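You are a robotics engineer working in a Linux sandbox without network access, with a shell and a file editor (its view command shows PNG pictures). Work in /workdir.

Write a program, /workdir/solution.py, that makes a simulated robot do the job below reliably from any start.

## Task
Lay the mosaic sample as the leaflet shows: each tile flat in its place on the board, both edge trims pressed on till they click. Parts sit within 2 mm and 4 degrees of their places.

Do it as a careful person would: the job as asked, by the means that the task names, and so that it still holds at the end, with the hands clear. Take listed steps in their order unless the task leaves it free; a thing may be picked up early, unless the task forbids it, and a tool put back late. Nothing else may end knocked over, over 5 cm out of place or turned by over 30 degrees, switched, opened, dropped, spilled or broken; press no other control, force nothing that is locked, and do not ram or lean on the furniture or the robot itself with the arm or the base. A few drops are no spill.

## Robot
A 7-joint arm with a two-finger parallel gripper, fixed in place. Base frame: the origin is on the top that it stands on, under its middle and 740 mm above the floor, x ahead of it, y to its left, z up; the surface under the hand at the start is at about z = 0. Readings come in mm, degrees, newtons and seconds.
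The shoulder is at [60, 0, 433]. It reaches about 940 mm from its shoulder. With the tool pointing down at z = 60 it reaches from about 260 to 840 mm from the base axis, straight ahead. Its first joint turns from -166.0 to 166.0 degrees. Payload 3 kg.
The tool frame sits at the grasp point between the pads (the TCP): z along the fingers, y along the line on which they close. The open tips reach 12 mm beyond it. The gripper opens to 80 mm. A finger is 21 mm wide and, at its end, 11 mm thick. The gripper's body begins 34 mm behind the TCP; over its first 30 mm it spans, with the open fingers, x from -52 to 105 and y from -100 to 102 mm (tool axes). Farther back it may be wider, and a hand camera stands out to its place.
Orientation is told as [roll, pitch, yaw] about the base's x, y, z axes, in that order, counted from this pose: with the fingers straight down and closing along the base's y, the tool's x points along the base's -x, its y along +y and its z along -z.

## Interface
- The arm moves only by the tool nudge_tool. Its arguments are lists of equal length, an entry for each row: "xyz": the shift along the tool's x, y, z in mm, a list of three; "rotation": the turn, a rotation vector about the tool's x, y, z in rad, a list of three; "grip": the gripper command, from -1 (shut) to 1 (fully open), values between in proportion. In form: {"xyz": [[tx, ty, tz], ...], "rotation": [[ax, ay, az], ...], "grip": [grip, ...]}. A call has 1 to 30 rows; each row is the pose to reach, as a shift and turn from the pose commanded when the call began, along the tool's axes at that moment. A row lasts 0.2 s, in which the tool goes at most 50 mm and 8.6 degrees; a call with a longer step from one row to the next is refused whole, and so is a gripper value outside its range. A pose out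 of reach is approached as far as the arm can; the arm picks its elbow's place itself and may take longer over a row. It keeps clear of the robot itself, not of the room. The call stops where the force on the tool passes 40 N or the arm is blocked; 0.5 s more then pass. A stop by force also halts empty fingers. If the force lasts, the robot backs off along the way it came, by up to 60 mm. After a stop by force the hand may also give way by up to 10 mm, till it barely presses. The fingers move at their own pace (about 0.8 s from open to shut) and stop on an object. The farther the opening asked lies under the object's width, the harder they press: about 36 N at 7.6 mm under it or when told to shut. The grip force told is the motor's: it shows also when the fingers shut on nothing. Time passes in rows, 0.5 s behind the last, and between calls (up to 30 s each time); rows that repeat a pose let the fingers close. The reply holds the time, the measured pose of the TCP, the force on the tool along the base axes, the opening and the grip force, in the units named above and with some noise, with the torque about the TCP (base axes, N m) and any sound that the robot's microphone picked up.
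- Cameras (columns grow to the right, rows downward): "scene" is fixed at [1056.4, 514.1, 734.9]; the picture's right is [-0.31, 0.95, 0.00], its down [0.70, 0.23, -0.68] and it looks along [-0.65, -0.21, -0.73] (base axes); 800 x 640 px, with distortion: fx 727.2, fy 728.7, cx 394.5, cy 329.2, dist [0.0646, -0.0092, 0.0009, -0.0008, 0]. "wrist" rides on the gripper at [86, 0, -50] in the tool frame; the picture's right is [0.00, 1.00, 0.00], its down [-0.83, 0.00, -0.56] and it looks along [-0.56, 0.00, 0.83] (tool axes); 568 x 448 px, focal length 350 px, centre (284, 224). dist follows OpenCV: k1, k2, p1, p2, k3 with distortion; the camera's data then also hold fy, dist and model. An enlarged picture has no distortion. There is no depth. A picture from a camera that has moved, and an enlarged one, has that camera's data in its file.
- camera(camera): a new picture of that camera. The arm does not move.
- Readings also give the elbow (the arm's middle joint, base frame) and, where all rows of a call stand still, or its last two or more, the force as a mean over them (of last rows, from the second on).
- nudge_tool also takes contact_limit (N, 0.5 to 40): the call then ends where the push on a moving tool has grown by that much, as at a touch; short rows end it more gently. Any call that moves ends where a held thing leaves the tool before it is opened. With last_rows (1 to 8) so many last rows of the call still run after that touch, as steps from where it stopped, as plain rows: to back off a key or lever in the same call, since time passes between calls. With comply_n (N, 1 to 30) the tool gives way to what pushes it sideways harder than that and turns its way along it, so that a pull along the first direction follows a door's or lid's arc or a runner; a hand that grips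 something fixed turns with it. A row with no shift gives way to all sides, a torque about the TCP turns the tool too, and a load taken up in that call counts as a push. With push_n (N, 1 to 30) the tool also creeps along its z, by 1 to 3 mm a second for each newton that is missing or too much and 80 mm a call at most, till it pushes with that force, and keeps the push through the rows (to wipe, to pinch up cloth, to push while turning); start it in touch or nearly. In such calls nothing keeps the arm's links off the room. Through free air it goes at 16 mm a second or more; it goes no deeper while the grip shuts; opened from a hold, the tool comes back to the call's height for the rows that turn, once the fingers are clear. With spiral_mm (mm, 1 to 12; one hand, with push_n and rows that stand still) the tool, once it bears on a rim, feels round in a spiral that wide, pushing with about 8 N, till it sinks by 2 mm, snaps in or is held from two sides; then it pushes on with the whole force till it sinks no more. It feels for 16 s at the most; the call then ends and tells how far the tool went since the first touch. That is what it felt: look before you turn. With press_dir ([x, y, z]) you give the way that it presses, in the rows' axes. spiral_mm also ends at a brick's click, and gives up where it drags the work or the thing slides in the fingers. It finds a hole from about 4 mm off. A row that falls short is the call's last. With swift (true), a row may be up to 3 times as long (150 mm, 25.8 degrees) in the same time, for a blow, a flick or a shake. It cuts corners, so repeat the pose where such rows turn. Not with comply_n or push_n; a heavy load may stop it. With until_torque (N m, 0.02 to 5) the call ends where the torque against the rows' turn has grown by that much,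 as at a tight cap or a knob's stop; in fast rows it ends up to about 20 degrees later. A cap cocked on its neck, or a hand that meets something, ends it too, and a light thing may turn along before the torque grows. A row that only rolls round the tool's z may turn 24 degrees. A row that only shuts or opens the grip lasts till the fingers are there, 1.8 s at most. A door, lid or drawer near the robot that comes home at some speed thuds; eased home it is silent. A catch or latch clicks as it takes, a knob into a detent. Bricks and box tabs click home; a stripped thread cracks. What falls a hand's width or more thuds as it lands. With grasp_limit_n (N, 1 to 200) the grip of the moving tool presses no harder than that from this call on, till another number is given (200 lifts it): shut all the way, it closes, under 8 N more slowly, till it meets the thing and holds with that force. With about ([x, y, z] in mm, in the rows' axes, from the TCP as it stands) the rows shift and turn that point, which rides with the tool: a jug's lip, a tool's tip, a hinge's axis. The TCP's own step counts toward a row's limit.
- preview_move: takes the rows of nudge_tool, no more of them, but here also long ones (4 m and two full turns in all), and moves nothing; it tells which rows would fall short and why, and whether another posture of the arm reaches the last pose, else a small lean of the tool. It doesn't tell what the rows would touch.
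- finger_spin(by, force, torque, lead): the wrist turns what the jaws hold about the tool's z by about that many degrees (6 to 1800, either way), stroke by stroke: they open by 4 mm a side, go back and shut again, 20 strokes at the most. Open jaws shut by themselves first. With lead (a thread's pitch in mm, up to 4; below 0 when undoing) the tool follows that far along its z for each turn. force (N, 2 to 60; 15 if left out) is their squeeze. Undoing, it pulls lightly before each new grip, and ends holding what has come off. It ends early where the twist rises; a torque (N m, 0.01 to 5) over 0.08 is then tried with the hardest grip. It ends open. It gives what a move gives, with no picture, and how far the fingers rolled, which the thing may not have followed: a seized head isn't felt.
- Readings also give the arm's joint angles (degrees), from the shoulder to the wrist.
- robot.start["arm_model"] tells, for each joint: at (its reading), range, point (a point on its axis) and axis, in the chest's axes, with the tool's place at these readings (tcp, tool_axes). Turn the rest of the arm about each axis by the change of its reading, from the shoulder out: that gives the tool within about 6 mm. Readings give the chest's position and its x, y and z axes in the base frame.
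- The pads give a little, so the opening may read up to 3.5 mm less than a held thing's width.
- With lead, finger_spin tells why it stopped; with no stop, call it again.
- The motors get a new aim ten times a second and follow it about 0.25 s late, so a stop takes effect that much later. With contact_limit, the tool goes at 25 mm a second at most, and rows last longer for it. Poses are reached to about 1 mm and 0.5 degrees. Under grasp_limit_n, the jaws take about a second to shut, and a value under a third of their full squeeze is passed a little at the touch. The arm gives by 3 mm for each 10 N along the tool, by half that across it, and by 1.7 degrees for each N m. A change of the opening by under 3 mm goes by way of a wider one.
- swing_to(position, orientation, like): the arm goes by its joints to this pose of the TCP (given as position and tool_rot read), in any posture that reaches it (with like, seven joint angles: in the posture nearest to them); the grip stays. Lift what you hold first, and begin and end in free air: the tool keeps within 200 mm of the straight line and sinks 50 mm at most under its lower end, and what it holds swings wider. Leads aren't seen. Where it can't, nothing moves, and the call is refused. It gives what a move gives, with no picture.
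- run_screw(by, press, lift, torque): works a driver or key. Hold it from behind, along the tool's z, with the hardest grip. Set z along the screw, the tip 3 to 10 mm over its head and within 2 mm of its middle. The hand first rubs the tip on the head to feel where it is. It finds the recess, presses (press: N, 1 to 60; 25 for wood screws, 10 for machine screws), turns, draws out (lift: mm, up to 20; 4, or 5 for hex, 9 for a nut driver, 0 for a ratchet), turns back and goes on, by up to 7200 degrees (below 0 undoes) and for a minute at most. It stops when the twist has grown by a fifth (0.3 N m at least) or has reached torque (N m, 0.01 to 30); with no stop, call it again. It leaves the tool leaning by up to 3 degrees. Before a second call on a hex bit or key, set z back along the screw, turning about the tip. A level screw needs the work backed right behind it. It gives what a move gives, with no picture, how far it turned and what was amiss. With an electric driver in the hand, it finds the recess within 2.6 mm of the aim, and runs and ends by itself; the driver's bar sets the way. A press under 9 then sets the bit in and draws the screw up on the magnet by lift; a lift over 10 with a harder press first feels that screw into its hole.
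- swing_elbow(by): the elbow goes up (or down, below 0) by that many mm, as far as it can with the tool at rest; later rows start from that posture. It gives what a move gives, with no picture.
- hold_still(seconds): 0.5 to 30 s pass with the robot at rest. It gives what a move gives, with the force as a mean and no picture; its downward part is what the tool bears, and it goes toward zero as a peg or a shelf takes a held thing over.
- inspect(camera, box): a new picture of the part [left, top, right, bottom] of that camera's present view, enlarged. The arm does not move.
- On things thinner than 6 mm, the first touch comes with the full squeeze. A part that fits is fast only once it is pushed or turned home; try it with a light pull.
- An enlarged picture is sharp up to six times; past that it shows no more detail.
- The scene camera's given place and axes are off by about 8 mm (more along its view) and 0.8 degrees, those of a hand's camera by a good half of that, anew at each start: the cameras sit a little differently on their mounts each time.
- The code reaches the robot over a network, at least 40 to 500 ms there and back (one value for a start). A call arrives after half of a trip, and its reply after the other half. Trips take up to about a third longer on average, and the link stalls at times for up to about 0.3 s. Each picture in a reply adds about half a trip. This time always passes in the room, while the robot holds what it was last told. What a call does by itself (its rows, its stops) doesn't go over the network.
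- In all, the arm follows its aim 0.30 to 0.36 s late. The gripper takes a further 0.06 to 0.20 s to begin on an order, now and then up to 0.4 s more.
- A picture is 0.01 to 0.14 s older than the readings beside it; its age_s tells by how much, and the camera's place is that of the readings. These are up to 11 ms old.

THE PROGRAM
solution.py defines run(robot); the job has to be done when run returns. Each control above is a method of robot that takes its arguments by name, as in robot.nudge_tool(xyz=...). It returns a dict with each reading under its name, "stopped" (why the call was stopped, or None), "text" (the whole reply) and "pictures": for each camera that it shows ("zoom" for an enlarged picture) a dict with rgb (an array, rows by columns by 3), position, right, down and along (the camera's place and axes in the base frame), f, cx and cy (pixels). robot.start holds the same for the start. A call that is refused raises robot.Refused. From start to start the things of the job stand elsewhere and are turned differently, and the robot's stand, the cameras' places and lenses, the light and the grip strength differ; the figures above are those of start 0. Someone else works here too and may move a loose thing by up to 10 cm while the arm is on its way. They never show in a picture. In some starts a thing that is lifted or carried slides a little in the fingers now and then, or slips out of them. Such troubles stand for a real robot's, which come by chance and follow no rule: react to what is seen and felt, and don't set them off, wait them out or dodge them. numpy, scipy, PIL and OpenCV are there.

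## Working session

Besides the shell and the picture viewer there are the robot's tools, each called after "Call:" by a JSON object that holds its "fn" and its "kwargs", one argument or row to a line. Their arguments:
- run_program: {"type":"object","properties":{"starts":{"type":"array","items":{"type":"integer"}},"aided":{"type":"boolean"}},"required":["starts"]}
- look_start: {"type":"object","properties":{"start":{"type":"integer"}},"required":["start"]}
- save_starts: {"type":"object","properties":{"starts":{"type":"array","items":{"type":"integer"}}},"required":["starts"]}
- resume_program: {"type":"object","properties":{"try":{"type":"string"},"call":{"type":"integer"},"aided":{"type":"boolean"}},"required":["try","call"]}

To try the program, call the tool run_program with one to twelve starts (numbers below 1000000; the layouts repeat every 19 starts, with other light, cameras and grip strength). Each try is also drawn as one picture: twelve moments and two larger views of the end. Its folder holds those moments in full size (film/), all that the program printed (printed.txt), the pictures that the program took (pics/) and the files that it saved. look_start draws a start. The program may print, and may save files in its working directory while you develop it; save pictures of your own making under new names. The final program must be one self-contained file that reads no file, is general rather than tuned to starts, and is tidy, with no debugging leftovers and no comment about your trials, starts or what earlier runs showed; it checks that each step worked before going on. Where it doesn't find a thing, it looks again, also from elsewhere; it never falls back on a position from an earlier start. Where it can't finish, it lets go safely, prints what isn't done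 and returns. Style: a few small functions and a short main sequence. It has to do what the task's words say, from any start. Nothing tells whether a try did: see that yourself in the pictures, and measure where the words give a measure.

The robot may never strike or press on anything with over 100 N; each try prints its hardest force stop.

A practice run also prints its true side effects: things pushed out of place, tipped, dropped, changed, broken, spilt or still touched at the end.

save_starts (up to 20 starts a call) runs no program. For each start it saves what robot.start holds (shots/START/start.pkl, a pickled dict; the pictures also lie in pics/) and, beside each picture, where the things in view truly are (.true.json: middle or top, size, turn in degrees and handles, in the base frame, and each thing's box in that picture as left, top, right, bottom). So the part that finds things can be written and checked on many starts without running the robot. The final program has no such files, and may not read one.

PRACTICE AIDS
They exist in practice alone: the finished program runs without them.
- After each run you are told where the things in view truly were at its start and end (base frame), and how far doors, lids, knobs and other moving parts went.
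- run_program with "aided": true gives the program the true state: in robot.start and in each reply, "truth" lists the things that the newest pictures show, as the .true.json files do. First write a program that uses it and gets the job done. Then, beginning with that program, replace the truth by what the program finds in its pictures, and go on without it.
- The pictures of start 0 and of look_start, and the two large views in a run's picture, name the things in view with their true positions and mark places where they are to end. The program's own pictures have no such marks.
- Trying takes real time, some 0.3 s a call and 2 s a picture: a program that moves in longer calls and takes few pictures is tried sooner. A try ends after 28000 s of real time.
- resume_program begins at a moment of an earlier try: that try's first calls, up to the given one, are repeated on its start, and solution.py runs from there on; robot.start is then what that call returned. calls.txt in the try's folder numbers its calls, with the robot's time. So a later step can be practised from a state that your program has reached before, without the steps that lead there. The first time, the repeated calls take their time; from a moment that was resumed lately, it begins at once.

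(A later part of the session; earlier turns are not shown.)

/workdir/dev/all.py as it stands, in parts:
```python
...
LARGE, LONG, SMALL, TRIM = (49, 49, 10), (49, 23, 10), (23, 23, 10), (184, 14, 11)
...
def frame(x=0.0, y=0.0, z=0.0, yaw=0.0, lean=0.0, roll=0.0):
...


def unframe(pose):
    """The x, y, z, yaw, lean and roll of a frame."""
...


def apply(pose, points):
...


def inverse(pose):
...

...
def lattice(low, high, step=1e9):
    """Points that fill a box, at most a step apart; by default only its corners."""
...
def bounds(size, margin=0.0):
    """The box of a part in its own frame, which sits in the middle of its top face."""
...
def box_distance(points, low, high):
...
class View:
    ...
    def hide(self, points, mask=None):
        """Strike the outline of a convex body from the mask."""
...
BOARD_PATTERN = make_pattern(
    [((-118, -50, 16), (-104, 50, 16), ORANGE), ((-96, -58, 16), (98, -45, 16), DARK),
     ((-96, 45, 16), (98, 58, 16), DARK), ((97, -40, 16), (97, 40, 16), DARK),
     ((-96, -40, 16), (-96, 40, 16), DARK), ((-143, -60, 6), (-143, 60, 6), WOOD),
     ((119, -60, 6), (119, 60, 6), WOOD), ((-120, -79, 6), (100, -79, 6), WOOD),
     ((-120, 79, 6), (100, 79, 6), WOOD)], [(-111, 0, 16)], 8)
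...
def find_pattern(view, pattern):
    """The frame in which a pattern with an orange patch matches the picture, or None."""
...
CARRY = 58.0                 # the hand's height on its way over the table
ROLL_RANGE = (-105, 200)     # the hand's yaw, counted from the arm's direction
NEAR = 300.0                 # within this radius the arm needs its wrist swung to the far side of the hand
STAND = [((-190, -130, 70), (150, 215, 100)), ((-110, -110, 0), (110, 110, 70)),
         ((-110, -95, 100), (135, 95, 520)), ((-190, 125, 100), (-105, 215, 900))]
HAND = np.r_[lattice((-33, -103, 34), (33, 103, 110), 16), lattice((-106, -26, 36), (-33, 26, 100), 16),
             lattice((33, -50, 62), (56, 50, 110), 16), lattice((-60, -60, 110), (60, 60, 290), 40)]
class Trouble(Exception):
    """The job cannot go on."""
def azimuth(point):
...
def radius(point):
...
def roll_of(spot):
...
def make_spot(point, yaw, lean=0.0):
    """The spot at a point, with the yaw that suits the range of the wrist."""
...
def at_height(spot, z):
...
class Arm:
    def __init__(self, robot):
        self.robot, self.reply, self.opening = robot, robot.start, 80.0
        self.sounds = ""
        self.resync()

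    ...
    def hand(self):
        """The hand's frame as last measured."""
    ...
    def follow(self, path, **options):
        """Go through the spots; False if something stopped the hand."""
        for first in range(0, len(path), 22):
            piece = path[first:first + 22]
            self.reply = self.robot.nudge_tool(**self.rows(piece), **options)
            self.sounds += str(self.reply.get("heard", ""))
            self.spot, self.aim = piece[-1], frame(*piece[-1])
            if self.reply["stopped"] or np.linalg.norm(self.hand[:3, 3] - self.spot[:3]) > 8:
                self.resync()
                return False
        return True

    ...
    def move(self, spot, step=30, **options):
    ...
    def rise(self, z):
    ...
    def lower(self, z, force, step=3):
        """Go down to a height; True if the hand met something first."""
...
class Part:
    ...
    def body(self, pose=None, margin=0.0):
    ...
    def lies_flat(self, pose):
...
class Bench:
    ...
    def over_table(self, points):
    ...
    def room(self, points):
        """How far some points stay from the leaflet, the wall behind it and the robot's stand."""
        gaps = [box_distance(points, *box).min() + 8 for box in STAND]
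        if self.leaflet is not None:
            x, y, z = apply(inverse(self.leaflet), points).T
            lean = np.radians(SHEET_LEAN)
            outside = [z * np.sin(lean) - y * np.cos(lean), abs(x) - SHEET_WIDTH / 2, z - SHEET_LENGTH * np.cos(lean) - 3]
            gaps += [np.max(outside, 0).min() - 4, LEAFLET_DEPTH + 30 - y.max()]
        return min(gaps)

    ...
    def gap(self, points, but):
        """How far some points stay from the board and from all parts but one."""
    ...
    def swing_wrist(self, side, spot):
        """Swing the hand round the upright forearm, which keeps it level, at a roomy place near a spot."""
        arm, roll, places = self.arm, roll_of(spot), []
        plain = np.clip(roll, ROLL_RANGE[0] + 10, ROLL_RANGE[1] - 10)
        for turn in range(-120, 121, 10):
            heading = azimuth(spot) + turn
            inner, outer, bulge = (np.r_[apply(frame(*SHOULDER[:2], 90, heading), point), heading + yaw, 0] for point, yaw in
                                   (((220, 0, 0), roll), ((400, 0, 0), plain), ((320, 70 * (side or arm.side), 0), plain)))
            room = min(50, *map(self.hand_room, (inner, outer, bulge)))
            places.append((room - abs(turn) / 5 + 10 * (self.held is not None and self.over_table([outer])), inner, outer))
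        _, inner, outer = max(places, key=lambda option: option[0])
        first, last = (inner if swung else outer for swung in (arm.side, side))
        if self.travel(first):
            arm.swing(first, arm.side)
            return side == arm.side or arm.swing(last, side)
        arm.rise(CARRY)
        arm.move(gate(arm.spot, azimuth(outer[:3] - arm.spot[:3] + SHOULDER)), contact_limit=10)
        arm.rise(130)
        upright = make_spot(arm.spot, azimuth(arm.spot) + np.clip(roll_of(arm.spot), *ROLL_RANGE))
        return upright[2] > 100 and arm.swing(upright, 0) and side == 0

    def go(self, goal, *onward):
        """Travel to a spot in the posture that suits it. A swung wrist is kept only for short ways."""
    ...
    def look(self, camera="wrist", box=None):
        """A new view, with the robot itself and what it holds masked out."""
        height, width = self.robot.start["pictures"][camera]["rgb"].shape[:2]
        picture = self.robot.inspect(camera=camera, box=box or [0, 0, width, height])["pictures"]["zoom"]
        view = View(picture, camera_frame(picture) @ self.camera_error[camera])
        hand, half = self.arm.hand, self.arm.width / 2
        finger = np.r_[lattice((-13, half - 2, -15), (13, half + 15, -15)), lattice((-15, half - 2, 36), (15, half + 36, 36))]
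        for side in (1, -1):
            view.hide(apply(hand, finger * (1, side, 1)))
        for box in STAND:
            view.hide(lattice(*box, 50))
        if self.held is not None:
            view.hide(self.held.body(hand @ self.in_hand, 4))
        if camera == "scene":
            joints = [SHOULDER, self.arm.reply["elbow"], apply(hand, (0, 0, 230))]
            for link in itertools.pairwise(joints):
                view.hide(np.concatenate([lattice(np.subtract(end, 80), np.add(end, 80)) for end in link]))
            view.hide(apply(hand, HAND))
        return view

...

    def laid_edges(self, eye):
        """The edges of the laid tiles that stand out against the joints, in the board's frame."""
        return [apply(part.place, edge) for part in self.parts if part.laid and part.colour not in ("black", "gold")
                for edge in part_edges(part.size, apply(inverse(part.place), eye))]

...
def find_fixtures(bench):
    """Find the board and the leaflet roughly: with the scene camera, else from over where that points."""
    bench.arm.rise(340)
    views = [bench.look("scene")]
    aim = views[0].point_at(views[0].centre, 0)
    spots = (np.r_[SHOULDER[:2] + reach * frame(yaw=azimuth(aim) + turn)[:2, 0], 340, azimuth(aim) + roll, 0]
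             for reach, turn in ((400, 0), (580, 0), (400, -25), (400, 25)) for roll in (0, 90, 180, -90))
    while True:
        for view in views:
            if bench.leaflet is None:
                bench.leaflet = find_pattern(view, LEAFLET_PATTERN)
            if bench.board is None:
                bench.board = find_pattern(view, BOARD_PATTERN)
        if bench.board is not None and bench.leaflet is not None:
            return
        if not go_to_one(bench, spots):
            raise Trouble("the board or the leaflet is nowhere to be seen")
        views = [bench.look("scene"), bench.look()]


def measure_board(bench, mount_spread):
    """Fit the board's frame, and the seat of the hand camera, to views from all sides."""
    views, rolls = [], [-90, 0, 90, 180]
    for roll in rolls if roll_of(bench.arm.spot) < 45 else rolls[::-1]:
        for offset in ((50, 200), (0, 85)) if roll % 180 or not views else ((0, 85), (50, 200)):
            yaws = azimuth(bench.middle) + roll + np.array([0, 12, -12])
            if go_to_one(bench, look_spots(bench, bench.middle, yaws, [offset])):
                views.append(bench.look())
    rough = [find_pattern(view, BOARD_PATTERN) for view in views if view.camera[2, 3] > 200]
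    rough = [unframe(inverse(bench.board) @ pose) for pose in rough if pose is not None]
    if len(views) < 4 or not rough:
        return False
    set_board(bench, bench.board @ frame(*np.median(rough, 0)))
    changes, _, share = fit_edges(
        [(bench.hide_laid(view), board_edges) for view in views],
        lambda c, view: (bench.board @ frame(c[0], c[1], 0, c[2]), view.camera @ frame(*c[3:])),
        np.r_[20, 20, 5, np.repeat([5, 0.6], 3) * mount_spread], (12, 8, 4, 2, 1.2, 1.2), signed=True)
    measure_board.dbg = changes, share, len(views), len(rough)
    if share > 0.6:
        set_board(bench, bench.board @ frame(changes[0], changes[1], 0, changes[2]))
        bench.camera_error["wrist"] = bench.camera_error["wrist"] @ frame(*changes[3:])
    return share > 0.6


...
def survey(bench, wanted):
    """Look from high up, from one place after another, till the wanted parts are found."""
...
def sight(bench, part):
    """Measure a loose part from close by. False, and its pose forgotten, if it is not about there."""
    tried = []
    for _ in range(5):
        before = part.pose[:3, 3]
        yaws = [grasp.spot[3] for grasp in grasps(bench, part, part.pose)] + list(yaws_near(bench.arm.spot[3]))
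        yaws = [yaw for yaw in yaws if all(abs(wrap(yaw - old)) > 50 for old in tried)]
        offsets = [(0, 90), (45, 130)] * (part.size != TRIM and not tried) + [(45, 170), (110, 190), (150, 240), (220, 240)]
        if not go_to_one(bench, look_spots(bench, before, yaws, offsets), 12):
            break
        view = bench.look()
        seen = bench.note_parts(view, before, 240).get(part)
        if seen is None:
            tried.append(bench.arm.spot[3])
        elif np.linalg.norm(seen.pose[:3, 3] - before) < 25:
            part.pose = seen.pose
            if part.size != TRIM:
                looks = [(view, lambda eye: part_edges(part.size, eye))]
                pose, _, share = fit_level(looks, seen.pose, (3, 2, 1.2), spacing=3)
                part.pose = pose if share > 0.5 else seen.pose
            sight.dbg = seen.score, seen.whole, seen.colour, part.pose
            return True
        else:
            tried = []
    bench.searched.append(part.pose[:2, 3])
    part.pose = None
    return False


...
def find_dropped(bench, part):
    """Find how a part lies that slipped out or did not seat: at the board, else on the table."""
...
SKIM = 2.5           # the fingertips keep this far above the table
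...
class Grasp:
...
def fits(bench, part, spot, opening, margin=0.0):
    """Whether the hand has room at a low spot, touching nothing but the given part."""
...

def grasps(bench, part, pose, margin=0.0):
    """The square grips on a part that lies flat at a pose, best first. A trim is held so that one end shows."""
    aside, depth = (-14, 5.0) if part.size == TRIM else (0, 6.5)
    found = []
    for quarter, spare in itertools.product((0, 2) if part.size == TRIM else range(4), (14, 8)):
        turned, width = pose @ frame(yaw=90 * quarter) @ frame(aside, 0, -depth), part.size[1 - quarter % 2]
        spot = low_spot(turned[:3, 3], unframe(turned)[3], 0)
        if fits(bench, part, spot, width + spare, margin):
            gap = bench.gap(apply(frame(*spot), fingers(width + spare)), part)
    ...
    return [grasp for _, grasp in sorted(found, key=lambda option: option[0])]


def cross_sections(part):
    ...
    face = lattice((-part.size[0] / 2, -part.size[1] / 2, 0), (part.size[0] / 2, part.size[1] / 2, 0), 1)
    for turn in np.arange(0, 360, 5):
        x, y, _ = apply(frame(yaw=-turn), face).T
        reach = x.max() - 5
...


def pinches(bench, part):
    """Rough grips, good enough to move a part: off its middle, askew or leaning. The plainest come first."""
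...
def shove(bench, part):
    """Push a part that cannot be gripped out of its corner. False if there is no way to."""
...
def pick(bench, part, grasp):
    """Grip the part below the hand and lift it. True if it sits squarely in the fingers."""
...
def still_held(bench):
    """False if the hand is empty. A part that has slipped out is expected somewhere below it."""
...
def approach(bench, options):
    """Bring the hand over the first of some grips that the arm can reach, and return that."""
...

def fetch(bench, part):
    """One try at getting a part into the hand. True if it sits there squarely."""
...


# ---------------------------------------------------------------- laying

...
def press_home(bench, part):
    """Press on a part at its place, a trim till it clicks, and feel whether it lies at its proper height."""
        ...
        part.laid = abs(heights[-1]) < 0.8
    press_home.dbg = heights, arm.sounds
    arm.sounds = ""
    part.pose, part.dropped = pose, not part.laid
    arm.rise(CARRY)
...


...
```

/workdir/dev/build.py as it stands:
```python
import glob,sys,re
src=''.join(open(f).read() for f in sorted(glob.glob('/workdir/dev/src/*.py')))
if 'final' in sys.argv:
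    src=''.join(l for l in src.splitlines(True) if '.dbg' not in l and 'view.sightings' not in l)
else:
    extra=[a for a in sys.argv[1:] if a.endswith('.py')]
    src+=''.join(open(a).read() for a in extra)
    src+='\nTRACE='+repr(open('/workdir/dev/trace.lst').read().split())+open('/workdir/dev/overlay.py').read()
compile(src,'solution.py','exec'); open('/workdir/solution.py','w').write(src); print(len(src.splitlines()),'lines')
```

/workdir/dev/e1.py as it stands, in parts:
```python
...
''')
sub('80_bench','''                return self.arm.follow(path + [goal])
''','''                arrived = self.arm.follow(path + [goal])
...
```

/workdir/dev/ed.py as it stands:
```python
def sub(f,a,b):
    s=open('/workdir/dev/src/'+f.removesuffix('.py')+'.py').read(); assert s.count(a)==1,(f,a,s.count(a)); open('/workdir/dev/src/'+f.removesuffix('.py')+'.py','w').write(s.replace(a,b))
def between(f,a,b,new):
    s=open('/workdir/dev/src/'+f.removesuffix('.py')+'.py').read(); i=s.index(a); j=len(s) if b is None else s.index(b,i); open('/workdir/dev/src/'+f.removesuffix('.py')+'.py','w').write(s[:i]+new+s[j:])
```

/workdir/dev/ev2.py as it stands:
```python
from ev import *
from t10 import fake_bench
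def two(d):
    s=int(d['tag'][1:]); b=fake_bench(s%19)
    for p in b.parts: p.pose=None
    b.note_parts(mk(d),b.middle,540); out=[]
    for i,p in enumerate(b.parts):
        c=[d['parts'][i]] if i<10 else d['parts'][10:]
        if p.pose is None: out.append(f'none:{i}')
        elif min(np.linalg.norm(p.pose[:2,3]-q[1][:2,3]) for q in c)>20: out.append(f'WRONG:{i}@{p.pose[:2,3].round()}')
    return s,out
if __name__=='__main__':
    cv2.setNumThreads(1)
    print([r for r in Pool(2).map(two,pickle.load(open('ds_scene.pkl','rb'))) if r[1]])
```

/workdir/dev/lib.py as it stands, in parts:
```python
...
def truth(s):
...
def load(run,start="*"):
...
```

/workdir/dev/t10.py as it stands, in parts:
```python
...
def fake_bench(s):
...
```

View /workdir/v/a.png

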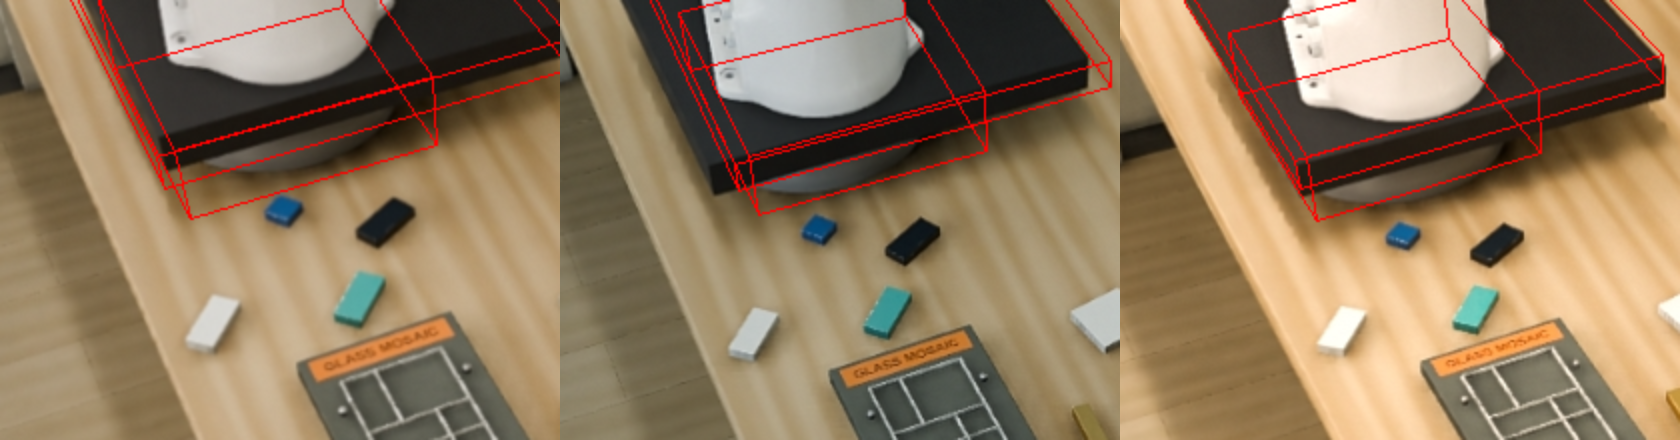

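```bash
cd /workdir/dev; cat > mv.py <<'E'
from lib import *
import sys
for d in sorted(glob.glob('/workdir/runs/*/log.pkl')):
    run=d.split('/')[-2]
    if int(run[:3])<int(sys.argv[1]): continue
    try: L,C=pickle.load(open(d,'rb'))
    except Exception as e: continue
    out=[]; last={}
    touched=[np.array(c[2]['position']) for c in C if c[1].endswith(('pick','shove','set_down','let_go')) ]
    tn=[c[0] for c in C if c[1].endswith(('pick','shove','set_down'))]
    for l in L:
        T=l.get('truth') or []
        T=T['things'] if isinstance(T,dict) else T
        for t in T:
            k=t.get('id',t['name']); c=np.array(t['centre'])
            if k in last and c[2]<9 and last[k][0][2]<9 and np.linalg.norm(c-last[k][0])>12:
                n0=last[k][1]
                mine=any(n0<=cc[0]<=l['n'] and cc[2]['position'][2]<25 and np.linalg.norm(np.array(cc[2]['position'][:2])-last[k][0][:2])<100 and cc[2]['gripper_width']<52 and cc[1].endswith(('pick','shove')) and (cc[2]['gripper_width']>8 or cc[1].endswith('shove')) and np.linalg.norm(np.array(cc[2]['position'][:2])-last[k][0][:2])<(100 if 'trim' in t['name'] else 20) for cc in C)
                if not mine: out.append('%s n%d %s->%s r%.0f'%(k,l['n'],last[k][0][:2].round(),c[:2].round(),radius(c)))
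            last[k]=(c,l['n'])
    print(run,out[:4])
E
python3 - <<'E'
import pickle
L,C=pickle.load(open('/workdir/runs/033_start73/log.pkl','rb')); print([ {k:v for k,v in t.items() if k in('name','id','centre')} for t in L[0]['truth']][:5], L[0]['truth'][0].keys())
E
python3 mv.py 0 2>&1 | cut -c1-220 | tail -50
```

```text
[{'name': 'sample board', 'centre': [379.0, -21.0, 11.0]}, {'name': 'large mosaic tile', 'centre': [485.0, 253.0, 5.0]}, {'name': 'long mosaic tile', 'centre': [222.0, -13.0, 5.0]}, {'name': 'small mosaic tile', 'centre': [628.0, 233.0, 5.0]}, {'name': 'long mosaic tile', 'centre': [179.0, 125.0, 5.0]}] dict_keys(['name', 'centre', 'size', 'yaw', 'tilt', 'foot_top_z'])
011_start3 ['long mosaic tile n2 [389. 102.]->[246.  86.] r205', 'long mosaic tile n2 [246.  86.]->[555. 463.] r678', 'large mosaic tile n2 [474. 528.]->[331. 184.] r328', 'long mosaic tile n2 [555. 463.]->[305.  14.] r2
012_start3 []
013_start1 ['long mosaic tile n2 [ 199. -307.]->[ 237. -228.] r289', 'long mosaic tile n2 [ 237. -228.]->[ 574. -259.] r576', 'large mosaic tile n2 [ 675. -310.]->[ 149. -196.] r215', 'long mosaic tile n2 [ 574. -259.]->
013_start2 ['long mosaic tile n2 [532.  31.]->[ 413. -247.] r431', 'long mosaic tile n2 [ 413. -247.]->[ 808. -258.] r791', 'large mosaic tile n2 [ 846. -112.]->[ 351. -115.] r313', 'long mosaic tile n2 [ 808. -258.]->[ 
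013_start3 ['long mosaic tile n2 [389. 102.]->[246.  86.] r205', 'long mosaic tile n2 [246.  86.]->[555. 463.] r678', 'large mosaic tile n2 [474. 528.]->[331. 184.] r328', 'long mosaic tile n2 [555. 463.]->[305.  14.] r2
013_start7 ['long mosaic tile n2 [185. 176.]->[273.  74.] r225', 'long mosaic tile n2 [273.  74.]->[471. 535.] r675', 'large mosaic tile n2 [576. 413.]->[324. 148.] r303', 'long mosaic tile n2 [471. 535.]->[334. 407.] r4
014_start3 []
015_start2 ['long mosaic tile n2 [532.  31.]->[ 413. -247.] r431', 'long mosaic tile n2 [ 413. -247.]->[ 808. -258.] r791', 'large mosaic tile n2 [ 846. -112.]->[ 351. -115.] r313', 'long mosaic tile n2 [ 808. -258.]->[ 
015_start3 ['long mosaic tile n2 [389. 102.]->[246.  86.] r205', 'long mosaic tile n2 [246.  86.]->[555. 463.] r678', 'large mosaic tile n2 [474. 528.]->[331. 184.] r328', 'long mosaic tile n2 [555. 463.]->[305.  14.] r2
015_start7 ['long mosaic tile n2 [185. 176.]->[273.  74.] r225', 'long mosaic tile n2 [273.  74.]->[471. 535.] r675', 'large mosaic tile n2 [576. 413.]->[324. 148.] r303', 'long mosaic tile n2 [471. 535.]->[334. 407.] r4
018_start1 ['long mosaic tile n2 [ 199. -307.]->[ 237. -228.] r289', 'long mosaic tile n2 [ 237. -228.]->[ 574. -259.] r576', 'large mosaic tile n2 [ 675. -310.]->[ 149. -196.] r215', 'long mosaic tile n2 [ 574. -259.]->
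018_start12 ['long mosaic tile n2 [ 270. -285.]->[  90. -328.] r329', 'long mosaic tile n2 [  90. -328.]->[ 684. -355.] r718', 'large mosaic tile n2 [ 636. -260.]->[428. -90.] r379', 'long mosaic tile n2 [ 684. -355.]->[
018_start13 ['long mosaic tile n2 [749. 359.]->[552. 320.] r587', 'long mosaic tile n2 [552. 320.]->[ 53. 276.] r276', 'large mosaic tile n2 [159. 302.]->[730. 232.] r709', 'long mosaic tile n2 [ 53. 276.]->[553. 246.] r
018_start15 ['long mosaic tile n2 [663. 382.]->[607. 248.] r601', 'long mosaic tile n2 [607. 248.]->[233. 154.] r232', 'large mosaic tile n2 [205. 276.]->[711. 197.] r680', 'long mosaic tile n2 [233. 154.]->[375. 127.] r
018_start2 ['long mosaic tile n2 [532.  31.]->[ 413. -247.] r431', 'long mosaic tile n2 [ 413. -247.]->[ 808. -258.] r791', 'large mosaic tile n2 [ 846. -112.]->[ 351. -115.] r313', 'long mosaic tile n2 [ 808. -258.]->[ 
018_start8 ['long mosaic tile n2 [176. 157.]->[359.  -4.] r299', 'long mosaic tile n2 [359.  -4.]->[487. 390.] r578', 'large mosaic tile n2 [593. 319.]->[280.  43.] r224', 'long mosaic tile n2 [487. 390.]->[234. 217.] r2
023_start19 ['long mosaic tile n2 [624. 313.]->[235.  47.] r181', 'long mosaic tile n2 [235.  47.]->[654. 433.] r735', 'large mosaic tile n2 [603. 480.]->[303. 117.] r270', 'long mosaic tile n2 [654. 433.]->[353.  30.] r
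023_start22 ['long mosaic tile n2 [389. 102.]->[246.  86.] r205', 'long mosaic tile n2 [246.  86.]->[555. 463.] r678', 'large mosaic tile n2 [474. 528.]->[331. 184.] r328', 'long mosaic tile n2 [555. 463.]->[305.  14.] r
023_start23 ['long mosaic tile n2 [ 104. -240.]->[ 301. -377.] r447', 'long mosaic tile n2 [ 301. -377.]->[ 702. -239.] r685', 'large mosaic tile n2 [ 786. -361.]->[ 350. -250.] r383', 'long mosaic tile n2 [ 702. -239.]-
023_start24 ['long mosaic tile n2 [ 146. -271.]->[ 124. -163.] r175', 'long mosaic tile n2 [ 124. -163.]->[ 621. -141.] r578', 'large mosaic tile n2 [ 393. -336.]->[449. -24.] r390', 'long mosaic tile n2 [ 621. -141.]->[
023_start25 ['long mosaic tile n2 [529.  81.]->[662. 123.] r614', 'long mosaic tile n2 [662. 123.]->[229.  26.] r171', 'large mosaic tile n2 [369. 346.]->[770. 213.] r741', 'long mosaic tile n2 [229.  26.]->[596.  11.] r
023_start26 ['long mosaic tile n2 [185. 176.]->[273.  74.] r225', 'long mosaic tile n2 [273.  74.]->[471. 535.] r675', 'large mosaic tile n2 [576. 413.]->[324. 148.] r303', 'long mosaic tile n2 [471. 535.]->[334. 407.] r
023_start27 ['long mosaic tile n2 [176. 157.]->[359.  -4.] r299', 'long mosaic tile n2 [359.  -4.]->[488. 389.] r578', 'large mosaic tile n2 [593. 319.]->[280.  43.] r224', 'long mosaic tile n2 [488. 389.]->[234. 217.] r
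023_start35 ['long mosaic tile n2 [222. -13.]->[179. 125.] r173', 'long mosaic tile n2 [179. 125.]->[639.  10.] r579', 'large mosaic tile n2 [485. 253.]->[381. 212.] r385', 'long mosaic tile n2 [639.  10.]->[247. 225.] r
024_start19 ['long mosaic tile n2 [624. 313.]->[235.  47.] r181', 'long mosaic tile n2 [235.  47.]->[654. 433.] r735', 'large mosaic tile n2 [603. 480.]->[303. 117.] r270', 'long mosaic tile n2 [654. 433.]->[353.  30.] r
024_start23 ['long mosaic tile n2 [ 104. -240.]->[ 301. -377.] r447', 'long mosaic tile n2 [ 301. -377.]->[ 702. -239.] r685', 'large mosaic tile n2 [ 786. -361.]->[ 350. -250.] r383', 'long mosaic tile n2 [ 702. -239.]-
024_start25 ['long mosaic tile n2 [529.  81.]->[662. 123.] r614', 'long mosaic tile n2 [662. 123.]->[229.  26.] r171', 'large mosaic tile n2 [369. 346.]->[770. 213.] r741', 'long mosaic tile n2 [229.  26.]->[596.  11.] r
024_start26 ['long mosaic tile n2 [185. 176.]->[273.  74.] r225', 'long mosaic tile n2 [273.  74.]->[471. 535.] r675', 'large mosaic tile n2 [576. 413.]->[324. 148.] r303', 'long mosaic tile n2 [471. 535.]->[334. 407.] r
024_start35 ['long mosaic tile n2 [222. -13.]->[179. 125.] r173', 'long mosaic tile n2 [179. 125.]->[639.  10.] r579', 'large mosaic tile n2 [485. 253.]->[381. 212.] r385', 'long mosaic tile n2 [639.  10.]->[247. 225.] r
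027_start43 ['long mosaic tile n2 [ 146. -271.]->[ 124. -163.] r175', 'long mosaic tile n2 [ 124. -163.]->[ 621. -141.] r578', 'large mosaic tile n2 [ 393. -336.]->[449. -24.] r390', 'long mosaic tile n2 [ 621. -141.]->[
027_start45 ['long mosaic tile n2 [185. 176.]->[273.  74.] r225', 'long mosaic tile n2 [273.  74.]->[471. 535.] r675', 'large mosaic tile n2 [576. 413.]->[324. 148.] r303', 'long mosaic tile n2 [471. 535.]->[334. 407.] r
027_start46 ['long mosaic tile n2 [176. 157.]->[359.  -4.] r299', 'long mosaic tile n2 [359.  -4.]->[487. 390.] r578', 'large mosaic tile n2 [593. 319.]->[280.  43.] r224', 'long mosaic tile n2 [487. 390.]->[234. 217.] r
027_start49 ['long mosaic tile n2 [212. -70.]->[ 242. -181.] r257', 'long mosaic tile n2 [ 242. -181.]->[ 838. -151.] r793', 'large mosaic tile n2 [682. -15.]->[ 532. -351.] r588', 'long mosaic tile n2 [ 838. -151.]->[ 3
027_start54 ['long mosaic tile n2 [222. -13.]->[179. 125.] r173', 'long mosaic tile n2 [179. 125.]->[639.  10.] r579', 'large mosaic tile n2 [485. 253.]->[381. 212.] r385', 'long mosaic tile n2 [639.  10.]->[247. 225.] r
033_start57 ['long mosaic tile n2 [624. 312.]->[235.  47.] r181', 'long mosaic tile n2 [235.  47.]->[654. 432.] r734', 'large mosaic tile n2 [603. 480.]->[303. 117.] r270', 'long mosaic tile n2 [654. 432.]->[353.  30.] r
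033_start62 ['long mosaic tile n2 [ 146. -271.]->[ 124. -163.] r175', 'long mosaic tile n2 [ 124. -163.]->[ 621. -141.] r578', 'large mosaic tile n2 [ 393. -336.]->[449. -24.] r390', 'long mosaic tile n2 [ 621. -141.]->[
033_start63 ['long mosaic tile n2 [529.  81.]->[662. 123.] r614', 'long mosaic tile n2 [662. 123.]->[229.  26.] r171', 'large mosaic tile n2 [369. 346.]->[770. 213.] r741', 'long mosaic tile n2 [229.  26.]->[596.  11.] r
033_start64 ['long mosaic tile n2 [185. 176.]->[273.  74.] r225', 'long mosaic tile n2 [273.  74.]->[471. 536.] r675', 'large mosaic tile n2 [576. 414.]->[324. 149.] r303', 'long mosaic tile n2 [471. 536.]->[334. 407.] r
033_start65 ['long mosaic tile n2 [176. 157.]->[359.  -4.] r299', 'long mosaic tile n2 [359.  -4.]->[487. 390.] r578', 'large mosaic tile n2 [593. 319.]->[280.  43.] r224', 'long mosaic tile n2 [487. 390.]->[234. 217.] r
033_start68 ['long mosaic tile n2 [212. -70.]->[ 242. -181.] r257', 'long mosaic tile n2 [ 242. -181.]->[ 838. -151.] r793', 'large mosaic tile n2 [682. -15.]->[ 532. -351.] r588', 'long mosaic tile n2 [ 838. -151.]->[ 3
033_start71 ['long mosaic tile n2 [  52. -557.]->[-177. -220.] r323', 'long mosaic tile n2 [-177. -220.]->[ 347. -599.] r664', 'large mosaic tile n2 [ 452. -619.]->[ 250. -373.] r419', 'long mosaic tile n2 [ 347. -599.]-
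033_start73 ['long mosaic tile n2 [222. -13.]->[179. 125.] r173', 'long mosaic tile n2 [179. 125.]->[639.  11.] r579', 'large mosaic tile n2 [485. 253.]->[381. 212.] r385', 'long mosaic tile n2 [639.  11.]->[247. 225.] r
```

```bash
cd /workdir/dev; cat > mv.py <<'E'
from lib import *
import sys
n=0
for d in sorted(glob.glob('/workdir/runs/*/log.pkl')):
    run=d.split('/')[-2]
    if int(run[:3])<int(sys.argv[1]): continue
    try: L,C=pickle.load(open(d,'rb'))
    except Exception as e: continue
    if not any(l.get('truth') for l in L): continue
    n+=1
    init=[(t['name'],np.array(t['centre'])) for t in truth(int(run.split('start')[1])%19)]; known=list(init); out=[]
    for l in L:
        for t in l.get('truth') or []:
            c=np.array(t['centre'])
            if (c[2]<7 or 'board' in t['name']) and not any(k==t['name'] and np.linalg.norm(c-q)<15 for k,q in known) and 'leaf' not in t['name']:
                known.append((t['name'],c))
                mine=any(cc[0]<=l['n'] and np.linalg.norm(np.array(cc[2]['position'][:2])-c[:2])<(110 if 'trim' in t['name'] else 50) and (any(w in cc[1] for w in('set_down','shove')) or cc[2]['gripper_width']<3 and cc[0]>l['n']-25) for cc in C)
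                now=[np.array(q['centre']) for q in l['truth']]
                old=min([q for k,q in init if k==t['name'] and not any(np.linalg.norm(q-m)<10 for m in now)],key=lambda q:np.linalg.norm(q-c),default=c*0)
                if not mine and np.linalg.norm(old-c)<115: out.append('%s n%d %s->%s d%.0f r%.0f'%(t['name'][:6],l['n'],old[:2].round(),c[:2].round(),np.linalg.norm(old-c),radius(c)))
    if out: print(run,out[:3])
print(n)
E
python3 mv.py 0 2>&1 | cut -c1-200 | tail -40
```

```text
013_start1 ['long m n276 [ 574. -259.]->[ 599. -226.] d41 r584']
013_start2 ['long m n49 [532.  31.]->[578.  -9.] d61 r518']
018_start15 ['sample n10 [449. 294.]->[405. 235.] d74 r417']
024_start19 ['large  n161 [303. 117.]->[383.  96.] d83 r337']
024_start35 ['edge t n85 [421. 103.]->[498.  62.] d87 r442']
027_start43 ['long m n537 [ 621. -141.]->[ 658. -202.] d71 r631']
027_start49 ['large  n725 [682. -15.]->[755. -33.] d75 r696']
027_start54 ['sample n6 [379. -21.]->[434. -37.] d57 r376']
033_start65 ['long m n79 [234. 217.]->[286. 132.] d100 r262', 'long m n98 [176. 157.]->[158. 150.] d19 r179']
033_start68 ['small  n325 [ 804. -297.]->[ 708. -270.] d100 r702']
033_start71 ['small  n389 [ 256. -466.]->[ 278. -531.] d69 r574']
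033_start73 ['long m n62 [222. -13.]->[147. -34.] d78 r93']
40
```

```bash
cd /workdir/dev; python3 - <<'E'
from ed import *
sub('70_arm','''STAND = [((-190, -130, 70), (150, 215, 100)), ((-110, -110, 0), (110, 110, 70)),
         ((-110, -95, 100), (135, 95, 520)), ((-190, 125, 100), (-105, 215, 900))]
''','''COLUMN = 108.0               # the radius of the column that bears the stand's plate
STAND = [((-190, -130, 70), (150, 215, 100)), ((-110, -95, 100), (135, 95, 520)), ((-190, 125, 100), (-105, 215, 900))]
''')
sub('70_arm','''        self.sounds = ""
''','')
sub('70_arm','''            self.sounds += str(self.reply.get("heard", ""))
''','')
sub('90_job','''    press_home.dbg = heights, arm.sounds
    arm.sounds = ""
''','''    press_home.dbg = heights
''')
sub('80_bench','''        gaps = [box_distance(points, *box).min() + 8 for box in STAND]
''','''        gaps = [box_distance(points, *box).min() + 8 for box in STAND] + [np.hypot(*points.T[:2]).min() - COLUMN]
''')
sub('80_bench','''            view.hide(lattice(*box, 50))
''','''            view.hide(lattice(*box, 50))
        view.hide(np.array([apply(frame(yaw=yaw), (COLUMN, 0, z)) for yaw in range(0, 360, 15) for z in (0, 70)]))
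''')
sub('80_bench','''        arm, roll, places = self.arm, roll_of(spot), []
        plain = np.clip(roll, ROLL_RANGE[0] + 10, ROLL_RANGE[1] - 10)
        for turn in range(-120, 121, 10):
            heading = azimuth(spot) + turn
''','''        arm, places = self.arm, []
        for turn, roll in itertools.product(range(-120, 121, 10), (roll_of(spot), -90 * (side or arm.side))):
            heading, plain = azimuth(spot) + turn, np.clip(roll, ROLL_RANGE[0] + 10, ROLL_RANGE[1] - 10)
''')
sub('80_bench','''            room = min(50, *map(self.hand_room, (inner, outer, bulge)))
''','''            room = min(50, *map(self.hand_room, (inner, outer, bulge))) - 30 * (roll != roll_of(spot))
''')
sub('80_bench','''    def laid_edges(self, eye):''','''    def board_pattern(self):
        """The board's pattern, less what the laid parts cover."""
        points, expected, anchors = BOARD_PATTERN
        free = np.ones(len(points), bool)
        for part in self.parts:
            if part.laid:
                free &= box_distance(apply(inverse(part.place), points), *bounds(part.size)) > 2
        return points[free], expected[free], anchors

    def laid_edges(self, eye):''')
sub('85_look','bench.board = find_pattern(view, BOARD_PATTERN)','bench.board = find_pattern(view, bench.board_pattern())')
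sub('85_look','rough = [find_pattern(view, BOARD_PATTERN) for','rough = [find_pattern(view, bench.board_pattern()) for')
sub('85_look','[(45, 170), (110, 190), (150, 240), (220, 240)]','[(45, 170), (110, 190), (150, 240), (220, 240), (220, 130)]')
sub('90_job','''def grasps(bench, part, pose, margin=0.0):
    """The square grips on a part that lies flat at a pose, best first. A trim is held so that one end shows."""
    aside, depth = (-14, 5.0) if part.size == TRIM else (0, 6.5)
''','''def grasps(bench, part, pose, margin=0.0, off_middle=14):
    """The square grips on a part that lies flat at a pose, best first. A trim is held so that one end shows."""
    aside, depth = (-off_middle, 5.0) if part.size == TRIM else (0, 6.5)
''')
sub('90_job','''    for turn in np.arange(0, 360, 5):
        x, y, _ = apply(frame(yaw=-turn), face).T''','''    for turn in np.add.outer(range(0, 360, 90), range(-20, 21, 5)).ravel():
        x, y, _ = apply(frame(yaw=-turn), face).T''')
between('90_job','def fetch(bench, part):','# ---------------------------------------------------------------- laying','''def locate(bench, part):
    """Make sure of how a part lies, from close by. False if it has to be looked for again."""
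    if part.dropped:
        find_dropped(bench, part)
    if not survey(bench, [part]):
        raise Trouble(f"the {part} is nowhere to be seen")
    return not part.lies_flat(part.pose) or sight(bench, part)


def strokes(bench, part):
    """Paths along which the far end of the held trim sweeps a part towards easy reach, with its pose after that."""
    tip = max(apply(bench.in_hand, [(end * TRIM[0] / 2, 0, -TRIM[2]) for end in (1, -1)]), key=lambda end: end[0])
    options = []
    for yaw, side, length, turn in itertools.product(range(0, 360, 5), (1, -1), (60, 100, 140), (0, 20, 40)):
        facing = frame(*part.pose[:2, 3], 0, yaw)
        shifts = [np.linalg.matrix_power(frame(0, side * length / 8, 0, side * turn / 8), step) for step in range(9)]
        poses = [facing @ shift @ inverse(facing) @ part.pose for shift in shifts[:-1]]
        gain = abs(radius(part.pose[:3, 3]) - 520) - abs(radius(poses[-1][:3, 3]) - 520)
        if gain > 10:
            beside = frame(18, -side * (apply(inverse(facing), part.body())[:, 1].max() + 14), SKIM, 0, 7)
            options.append((length / 20 - min(gain, 90), [facing @ shift @ beside @ frame(*-tip) for shift in shifts], poses))
    for _, hands, poses in sorted(options, key=lambda option: option[0]):
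        path = [make_spot(hand[:3, 3], *unframe(hand)[3:5]) for hand in hands]
        if (np.ptp(path, axis=0)[3] < 90 and all(fits(bench, part, spot, bench.arm.width, 4) for spot in path)
                and all(bench.gap(body, part) > 3 and bench.room(body) > 4 for body in
                        (bench.held.body(hand @ bench.in_hand) for hand in hands))
                and all(bench.gap(part.body(pose), part) > 3 for pose in poses[2:])
                and bench.over_table(part.body(poses[-1]))):
            yield path, poses[-1]


def take_rake(bench, part):
    """Take one of the loose trims by its end. False if there is none to be had."""
    for trim in bench.parts[::-1]:
        if trim.size == TRIM and trim is not part and not trim.laid and bench.held is None and locate(bench, trim):
            grasp = approach(bench, grasps(bench, trim, trim.pose, off_middle=75))
            if grasp is not None:
                pick(bench, trim, Grasp(grasp.spot, grasp.opening))
    return still_held(bench)


def rake(bench, part):
    """Sweep a part out from under the stand's plate, or in from beyond the fingers' reach."""
    arm = bench.arm
    for path, pose in itertools.islice(strokes(bench, part), 10):
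        first, last = (at_height(spot, CARRY) for spot in (path[0], path[-1]))
        entry, way_out = (np.r_[spot[:3] - 110 * frame(yaw=spot[3])[:3, 0], spot[3], 0] for spot in (first, last))
        arrived = bench.go(entry, first, *path)
        if not still_held(bench):
            return
        if arrived and arm.move(first, 15, contact_limit=8):
            arm.lower(path[0][2], 4)
            if arm.follow(path, contact_limit=8):
                part.pose = pose
            arm.rise(CARRY)
            arm.move(way_out, 15, contact_limit=8)
            return


def fetch(bench, part):
    """One try at getting a part into the hand. True if it sits there squarely."""
    if not locate(bench, part):
        return False
    if np.linalg.norm((bench.board @ part.place - part.pose)[:3, 3]) < 3 and not part.pressed_again and press_home(bench, part):
        return False
    flat = part.lies_flat(part.pose)
    grasp = approach(bench, grasps(bench, part, part.pose)[part.misses // 2:]) if flat else None
    if grasp is None and flat and part.size == TRIM and shove(bench, part):
        return False
    grasp = grasp or approach(bench, itertools.islice(pinches(bench, part), part.misses // 2, 40))
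    if grasp is None and flat and not shove(bench, part) and take_rake(bench, part) and part.pose is not None:
        rake(bench, part)
    return grasp is not None and pick(bench, part, grasp)


'''.replace(" and not part.pressed_again",""))
E
cat > t15.py <<'E'
from t10 import *
cases=[(18,6,None),(8,0,None),(16,0,(147,-34,-10)),(16,2,(140,100,30)),(5,2,(100,-130,20)),(13,5,(40,200,0)),(7,0,(120,170,0)),(17,9,(930,-140,0)),(9,3,(760,580,20)),(11,0,(135,-60,0))]
for s,i,at in cases:
    b=fake_bench(s)
    for p in b.parts[:i]: p.laid=True; p.pose=b.board@p.place
    p=b.parts[i]
    if at: p.pose=frame(at[0],at[1],10,at[2])
    b.table=Delaunay(np.r_[b.table.points,p.body(margin=10)[:,:2]])
    t=time.time(); n=len(list(itertools.islice(pinches(b,p),3))); t1=time.time()-t
    print(s,p,p.pose[:2,3].round(),'pinches',n,'%.1fs'%t1,'end grips',[len(grasps(b,q,q.pose,off_middle=75)) for q in b.parts[10:]])
    b.arm.reply=dict(gripper_width=13.4)
    for k in range(4):
        b.held=b.parts[11]; b.in_hand=frame(75,0,-7); t=time.time()
        r=next(strokes(b,p),None)
        if r is None: print('   NONE'); break
        p.pose=r[1]; b.held=None
        ok=len(grasps(b,p,p.pose)),len(list(itertools.islice(pinches(b,p),3)))
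        print('   ',r[0][0].round(),r[0][-1].round(),'roll %.0f %.0f'%(roll_of(r[0][0]),roll_of(r[0][-1])),'->',p.pose[:2,3].round(),ok,'%.1fs'%(time.time()-t))
        if any(ok): break
E
python3 t15.py
```

```text
18 blue small tile [157. -47.] pinches 0 1.1s end grips [4, 4]
    [ 153. -195.   41.  100.    7.] [ 291. -171.   41.  100.    7.] roll 165 137 -> [278. -26.] (8, 3) 0.6s
8 white long tile [176. 157.] pinches 0 2.6s end grips [4, 2]
    [326. 143.  41. 190.   7.] [295. 147.  41. 150.   7.] roll 162 118 -> [184. 243.] (0, 0) 5.8s
   NONE
16 white long tile [147. -34.] pinches 0 1.3s end grips [4, 4]
    [ 235. -155.   41.  140.    7.] [ 263. -113.   41.  120.    7.] roll 182 149 -> [211.  25.] (0, 3) 2.9s
16 teal long tile [140. 100.] pinches 0 2.5s end grips [4, 4]
    [263.  12.  41. 160.   7.] [311. 144.  41. 160.   7.] roll 156 130 -> [182. 215.] (0, 0) 3.2s
    [287. 107.  41. 150.   7.] [281. 124.  41. 130.   7.] roll 125 101 -> [214. 257.] (0, 3) 3.1s
5 teal long tile [ 100. -130.] pinches 0 2.6s end grips [2, 4]
    [   3. -245.   41.   65.    7.] [  53. -248.   41.   25.    7.] roll 168 117 -> [ 192. -208.] (4, 3) 0.8s
13 grey long tile [ 40. 200.] pinches 0 2.7s end grips [4, 0]
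    [-25. 336.  41. 280.   7.] [113. 361.  41. 280.   7.] roll 176 198 -> [161. 221.] (0, 1) 5.9s
7 white long tile [120. 170.] pinches 0 2.6s end grips [4, 2]
    [252. 102.  41. 165.   7.] [289. 237.  41. 165.   7.] roll 137 119 -> [152. 288.] (2, 3) 0.6s
17 teal small tile [ 930. -140.] pinches 0 0.8s end grips [4, 4]
   NONE
9 black small tile [760. 580.] pinches 0 0.8s end grips [3, 2]
   NONE
11 white long tile [135. -60.] pinches 0 1.3s end grips [4, 0]
    [ 198. -197.   41.  130.    7.] [ 266. -138.   41.  110.    7.] roll 185 144 -> [238.   6.] (0, 3) 1.8s
```

```bash
cd /workdir/dev; python3 - <<'E'
from ed import *
between('90_job','def strokes(bench, part):','def take_rake','''def hardship(pose):
    """How far a part lies too close to the stand's plate, or too far out, to be gripped with ease."""
    low, high = STAND[0]
    return max(90 - box_distance(pose[:2, 3], low[:2], high[:2]), radius(pose[:2, 3]) - 770, 0)


def strokes(bench, part):
    """Paths along which the far end of the held trim sweeps a part towards easy reach, with its pose after that."""
    tip = max(apply(bench.in_hand, [(end * TRIM[0] / 2, 0, -TRIM[2]) for end in (1, -1)]), key=lambda end: end[0])
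    options = []
    for yaw, side, length, turn in itertools.product(range(0, 360, 5), (1, -1), (50, 90, 130), (0, 20, 40)):
        facing, step = frame(*part.pose[:2, 3], 0, yaw), frame(0, side * length / 8, 0, side * turn / 8)
        sweep = np.array([facing @ np.linalg.matrix_power(step, count) for count in range(9)])
        poses = sweep[:-1] @ inverse(facing) @ part.pose
        if hardship(poses[-1]) < hardship(part.pose) - 10:
            beside = frame(18, -side * (apply(inverse(facing), part.body())[:, 1].max() + 14), SKIM, 0, 7)
            options.append((hardship(poses[-1]) + length / 10, sweep @ beside @ frame(*-tip), poses))
    for _, hands, poses in sorted(options, key=lambda option: option[0]):
        path = [make_spot(hand[:3, 3], *unframe(hand)[3:5]) for hand in hands]
        swept = np.concatenate([bench.held.body(hand @ bench.in_hand) for hand in hands] + [part.body(pose) for pose in poses[2:]])
        if (np.ptp(path, axis=0)[3] < 90 and all(fits(bench, part, spot, bench.arm.width, 4) for spot in path)
                and bench.gap(swept, part) > 3 and bench.room(swept) > 4
                and bench.gap(part.body(poses[-1]), part) > 18 and bench.over_table(poses[-1:, :3, 3])):
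            yield path, poses[-1]


''')
E
python3 t15.py
```

```text
18 blue small tile [157. -47.] pinches 0 1.0s end grips [4, 4]
    [ 153. -195.   41.  100.    7.] [ 281. -173.   41.  100.    7.] roll 165 138 -> [269. -27.] (8, 3) 0.4s
8 white long tile [176. 157.] pinches 0 2.6s end grips [4, 2]
    [276. 268.  41. 215.   7.] [294. 231.  41. 235.   7.] roll 164 190 -> [229.  99.] (2, 3) 1.6s
16 white long tile [147. -34.] pinches 0 1.3s end grips [4, 4]
    [ 266. -124.   41.  155.    7.] [266. -85.  41. 115.   7.] roll 186 137 -> [219.  52.] (0, 3) 1.1s
16 teal long tile [140. 100.] pinches 0 2.5s end grips [4, 4]
    [243. 206.  41. 215.   7.] [290. 142.  41. 235.   7.] roll 167 203 -> [217.  16.] (0, 3) 0.9s
5 teal long tile [ 100. -130.] pinches 0 2.6s end grips [2, 4]
    [  -6. -237.   41.   60.    7.] [  34. -250.   41.   40.    7.] roll 166 136 -> [ 162. -178.] (0, 3) 3.4s
13 grey long tile [ 40. 200.] pinches 0 2.6s end grips [4, 0]
    [-59. 315.  41. 295.   7.] [ 23. 353.  41. 295.   7.] roll 184 199 -> [111. 233.] (0, 3) 4.1s
7 white long tile [120. 170.] pinches 0 2.6s end grips [4, 2]
    [118. 321.  41. 255.   7.] [244. 287.  41. 255.   7.] roll 175 198 -> [230. 141.] (2, 3) 0.7s
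17 teal small tile [ 930. -140.] pinches 0 0.8s end grips [4, 4]
    [ 783. -154.   41.   -5.    7.] [ 798. -121.   41.   35.    7.] roll 7 44 -> [911. -30.] (0, 0) 1.7s
    [ 798. -125.   41.   30.    7.] [792. -89.  41.  70.   7.] roll 40 77 -> [831.  50.] (0, 0) 1.6s
   NONE
9 black small tile [760. 580.] pinches 0 0.8s end grips [3, 2]
   NONE
11 white long tile [135. -60.] pinches 0 1.3s end grips [4, 0]
    [ 198. -197.   41.  130.    7.] [ 258. -143.   41.  110.    7.] roll 185 146 -> [231.   1.] (0, 3) 0.9s
```

```bash
cd /workdir/dev; python3 - <<'E'
from ed import *
sub('90_job',"not shove(bench, part) and take_rake(bench, part) and part.pose is not None:","not shove(bench, part) and hardship(part.pose) > 10 and take_rake(bench, part):")
E
sed -i 's/ shove / shove rake take_rake /' trace.lst
cat > x_only.py <<'E'

_lay0 = lay
def lay(bench, part):
    if part.size != TRIM and (part.pose is None or box_distance(part.pose[:2, 3], STAND[0][0][:2], STAND[0][1][:2]) < 28 or part is bench.parts[0]):
        _lay0(bench, part)
def check_work(bench): raise Trouble('dev end')
_rake0 = rake
def rake(bench, part):
    bench.look(); bench.look('scene')
    _f = Arm.follow
    def follow(self, path, **k):
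        r = _f(self, path, **k)
        if k.get('contact_limit') and self.spot[2] < 60: bench.look(); bench.look('scene')
        return r
    Arm.follow = follow
    try: _rake0(bench, part)
    finally: Arm.follow = _f
E
python3 build.py x_only.py; python3 ev2.py; python3 t11.py 16
```

```text
1688 lines
16 wall from shoulder 519
   0 white long tile [222. -13.] r163 pinch n8 off [0. 0.] twist 15 lean 0 rel 164 open 67 room 10 -> [320.   0.] r482 dyaw 3 0.9s
   2 teal long tile [179. 125.] r173 pinch n8 off [-0.  0.] twist 0 lean -25 rel 139 open 37 room 8 -> [300. 100.] r476 dyaw -18 1.5s
   7 black long tile [247. 225.] r293 pinch n8 off [ 0. -0.] twist 10 lean 0 rel 82 open 66 room 6 -> [60. -0.] r334 dyaw -8 0.2sTraceback (most recent call last):
  File "/workdir/dev/ev2.py", line 14, in <module>
    print([r for r in Pool(2).map(two,pickle.load(open('ds_scene.pkl','rb'))) if r[1]])
                                                  ~~~~^^^^^^^^^^^^^^^^^^^^^
FileNotFoundError: [Errno 2] No such file or directory: 'ds_scene.pkl'
```

```bash
cd /workdir/dev; cat ds.py | head -40; cat ev.py | head -40; ls -la *.pkl
```

```text
# dataset of views with true part poses
from t10 import *
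import lib
D=[]
for s in range(59):
    b=Bench(Fake(s)); T=truth(s); T0=truth(s%19); P=true_parts(T if len(true_parts(T))==12 else T0)
    v=start_view(s,'scene'); v.clear*= (v.rgb.sum(2)>0); v.clear=cv2.erode(v.clear,np.ones((5,5),'u1'))
    for box in STAND: v.hide(lattice(*box,50))
    hand=b.arm.hand; joints=[SHOULDER,b.arm.reply['elbow'],apply(hand,(0,0,230))]
    for link in itertools.pairwise(joints): v.hide(np.concatenate([lattice(np.subtract(e,80),np.add(e,80)) for e in link]))
    v.hide(apply(hand,HAND))
    fb=fake_bench(s%19); b.board,b.leaflet=fb.board,fb.leaflet
    B=find_pattern(v,BOARD_PATTERN); db=v.dbg; Lf=find_pattern(v,LEAFLET_PATTERN); dl=v.dbg
    if B is None or Lf is None: print(s,'pattern fail',db,dl)
    correct_scene_camera(b,v)
    v.hide(b.leaflet_points()); v.hide(b.board_points(3))
    D.append(dict(tag=f's{s}',cam='scene',view=v,middle=b.middle,span=540,parts=[P[k] for k in ORDER],laid=[False]*12))
pickle.dump([{**d,'view':(d['view'].rgb.astype('u1'),d['view'].clear.astype('u1'),d['view'].focal,d['view'].centre,d['view'].camera)} for d in D],open('ds_scene.pkl','wb'))
from lib import *
import sys
from multiprocessing import Pool
def mk(d):
    rgb,clear,f,c,cam=d['view']; v=View({'rgb':rgb,'f':f,'cx':c[0]+.5,'cy':c[1]+.5},cam); v.clear=clear.astype('f4'); return v
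def one(d):
    v=mk(d); F=find_tiles(v,d['middle'],d['span']); used=set(); out=[]
    for i,p in enumerate(d['parts']):
        if p is None or p[0]==TRIM: continue
        ring=apply(p[1],lattice(*bounds(p[0],5),5)); vis=sample(v.clear,v.project(ring)).mean()>.97 and abs(p[1][:2,3]-d['middle'][:2]).max()<d['span']-40
        dist=[np.linalg.norm(f.pose[:2,3]-p[1][:2,3]) for f in F]; k=int(np.argmin(dist)) if F else None
        if F and dist[k]<20: used.add(k); out.append((d['tag'],d['cam'],i,vis,F[k].score if F[k].size==p[0] else -F[k].score,F[k].colour,dist[k],np.linalg.norm(p[1][:3,3]-v.camera[:3,3])))
        elif vis: out.append((d['tag'],d['cam'],i,vis,0,None,0,np.linalg.norm(p[1][:3,3]-v.camera[:3,3])))
    return out,[(d['tag'],f.size[:2],round(f.score,2),f.pose[:2,3].round(),f.colour) for k,f in enumerate(F) if k not in used and f.whole and f.score>.75]
if __name__=='__main__':
    cv2.setNumThreads(1)
    D=pickle.load(open('ds_scene.pkl','rb'))+pickle.load(open('ds_wrist.pkl','rb'))
    R=Pool(2).map(one,D,4); O=[o for r in R for o in r[0]]; X=[x for r in R for x in r[1]]
    pickle.dump((O,X),open('ev.pkl','wb'))
    for cam in ('scene','survey','sight'):
        print(cam)
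        for i in range(10):
            s=np.array([o[4] for o in O if o[1]==cam and o[2]==i and o[3]])
            print('  %-6s %s n%d missed %d wrongsize %d <.8: %d  p10 %.2f med %.2f'%(STEPS[i][0],STEPS[i][1][:2],len(s),(s==0).sum(),(s<0).sum(),((s>0)&(s<.8)).sum(),np.percentile(s,10),np.median(s)))
    print('extras',len(X),'>.8',sum(x[2]>.8 for x in X))
-rw-r--r-- 1 agent agent 126145 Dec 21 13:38 ev.pkl
```

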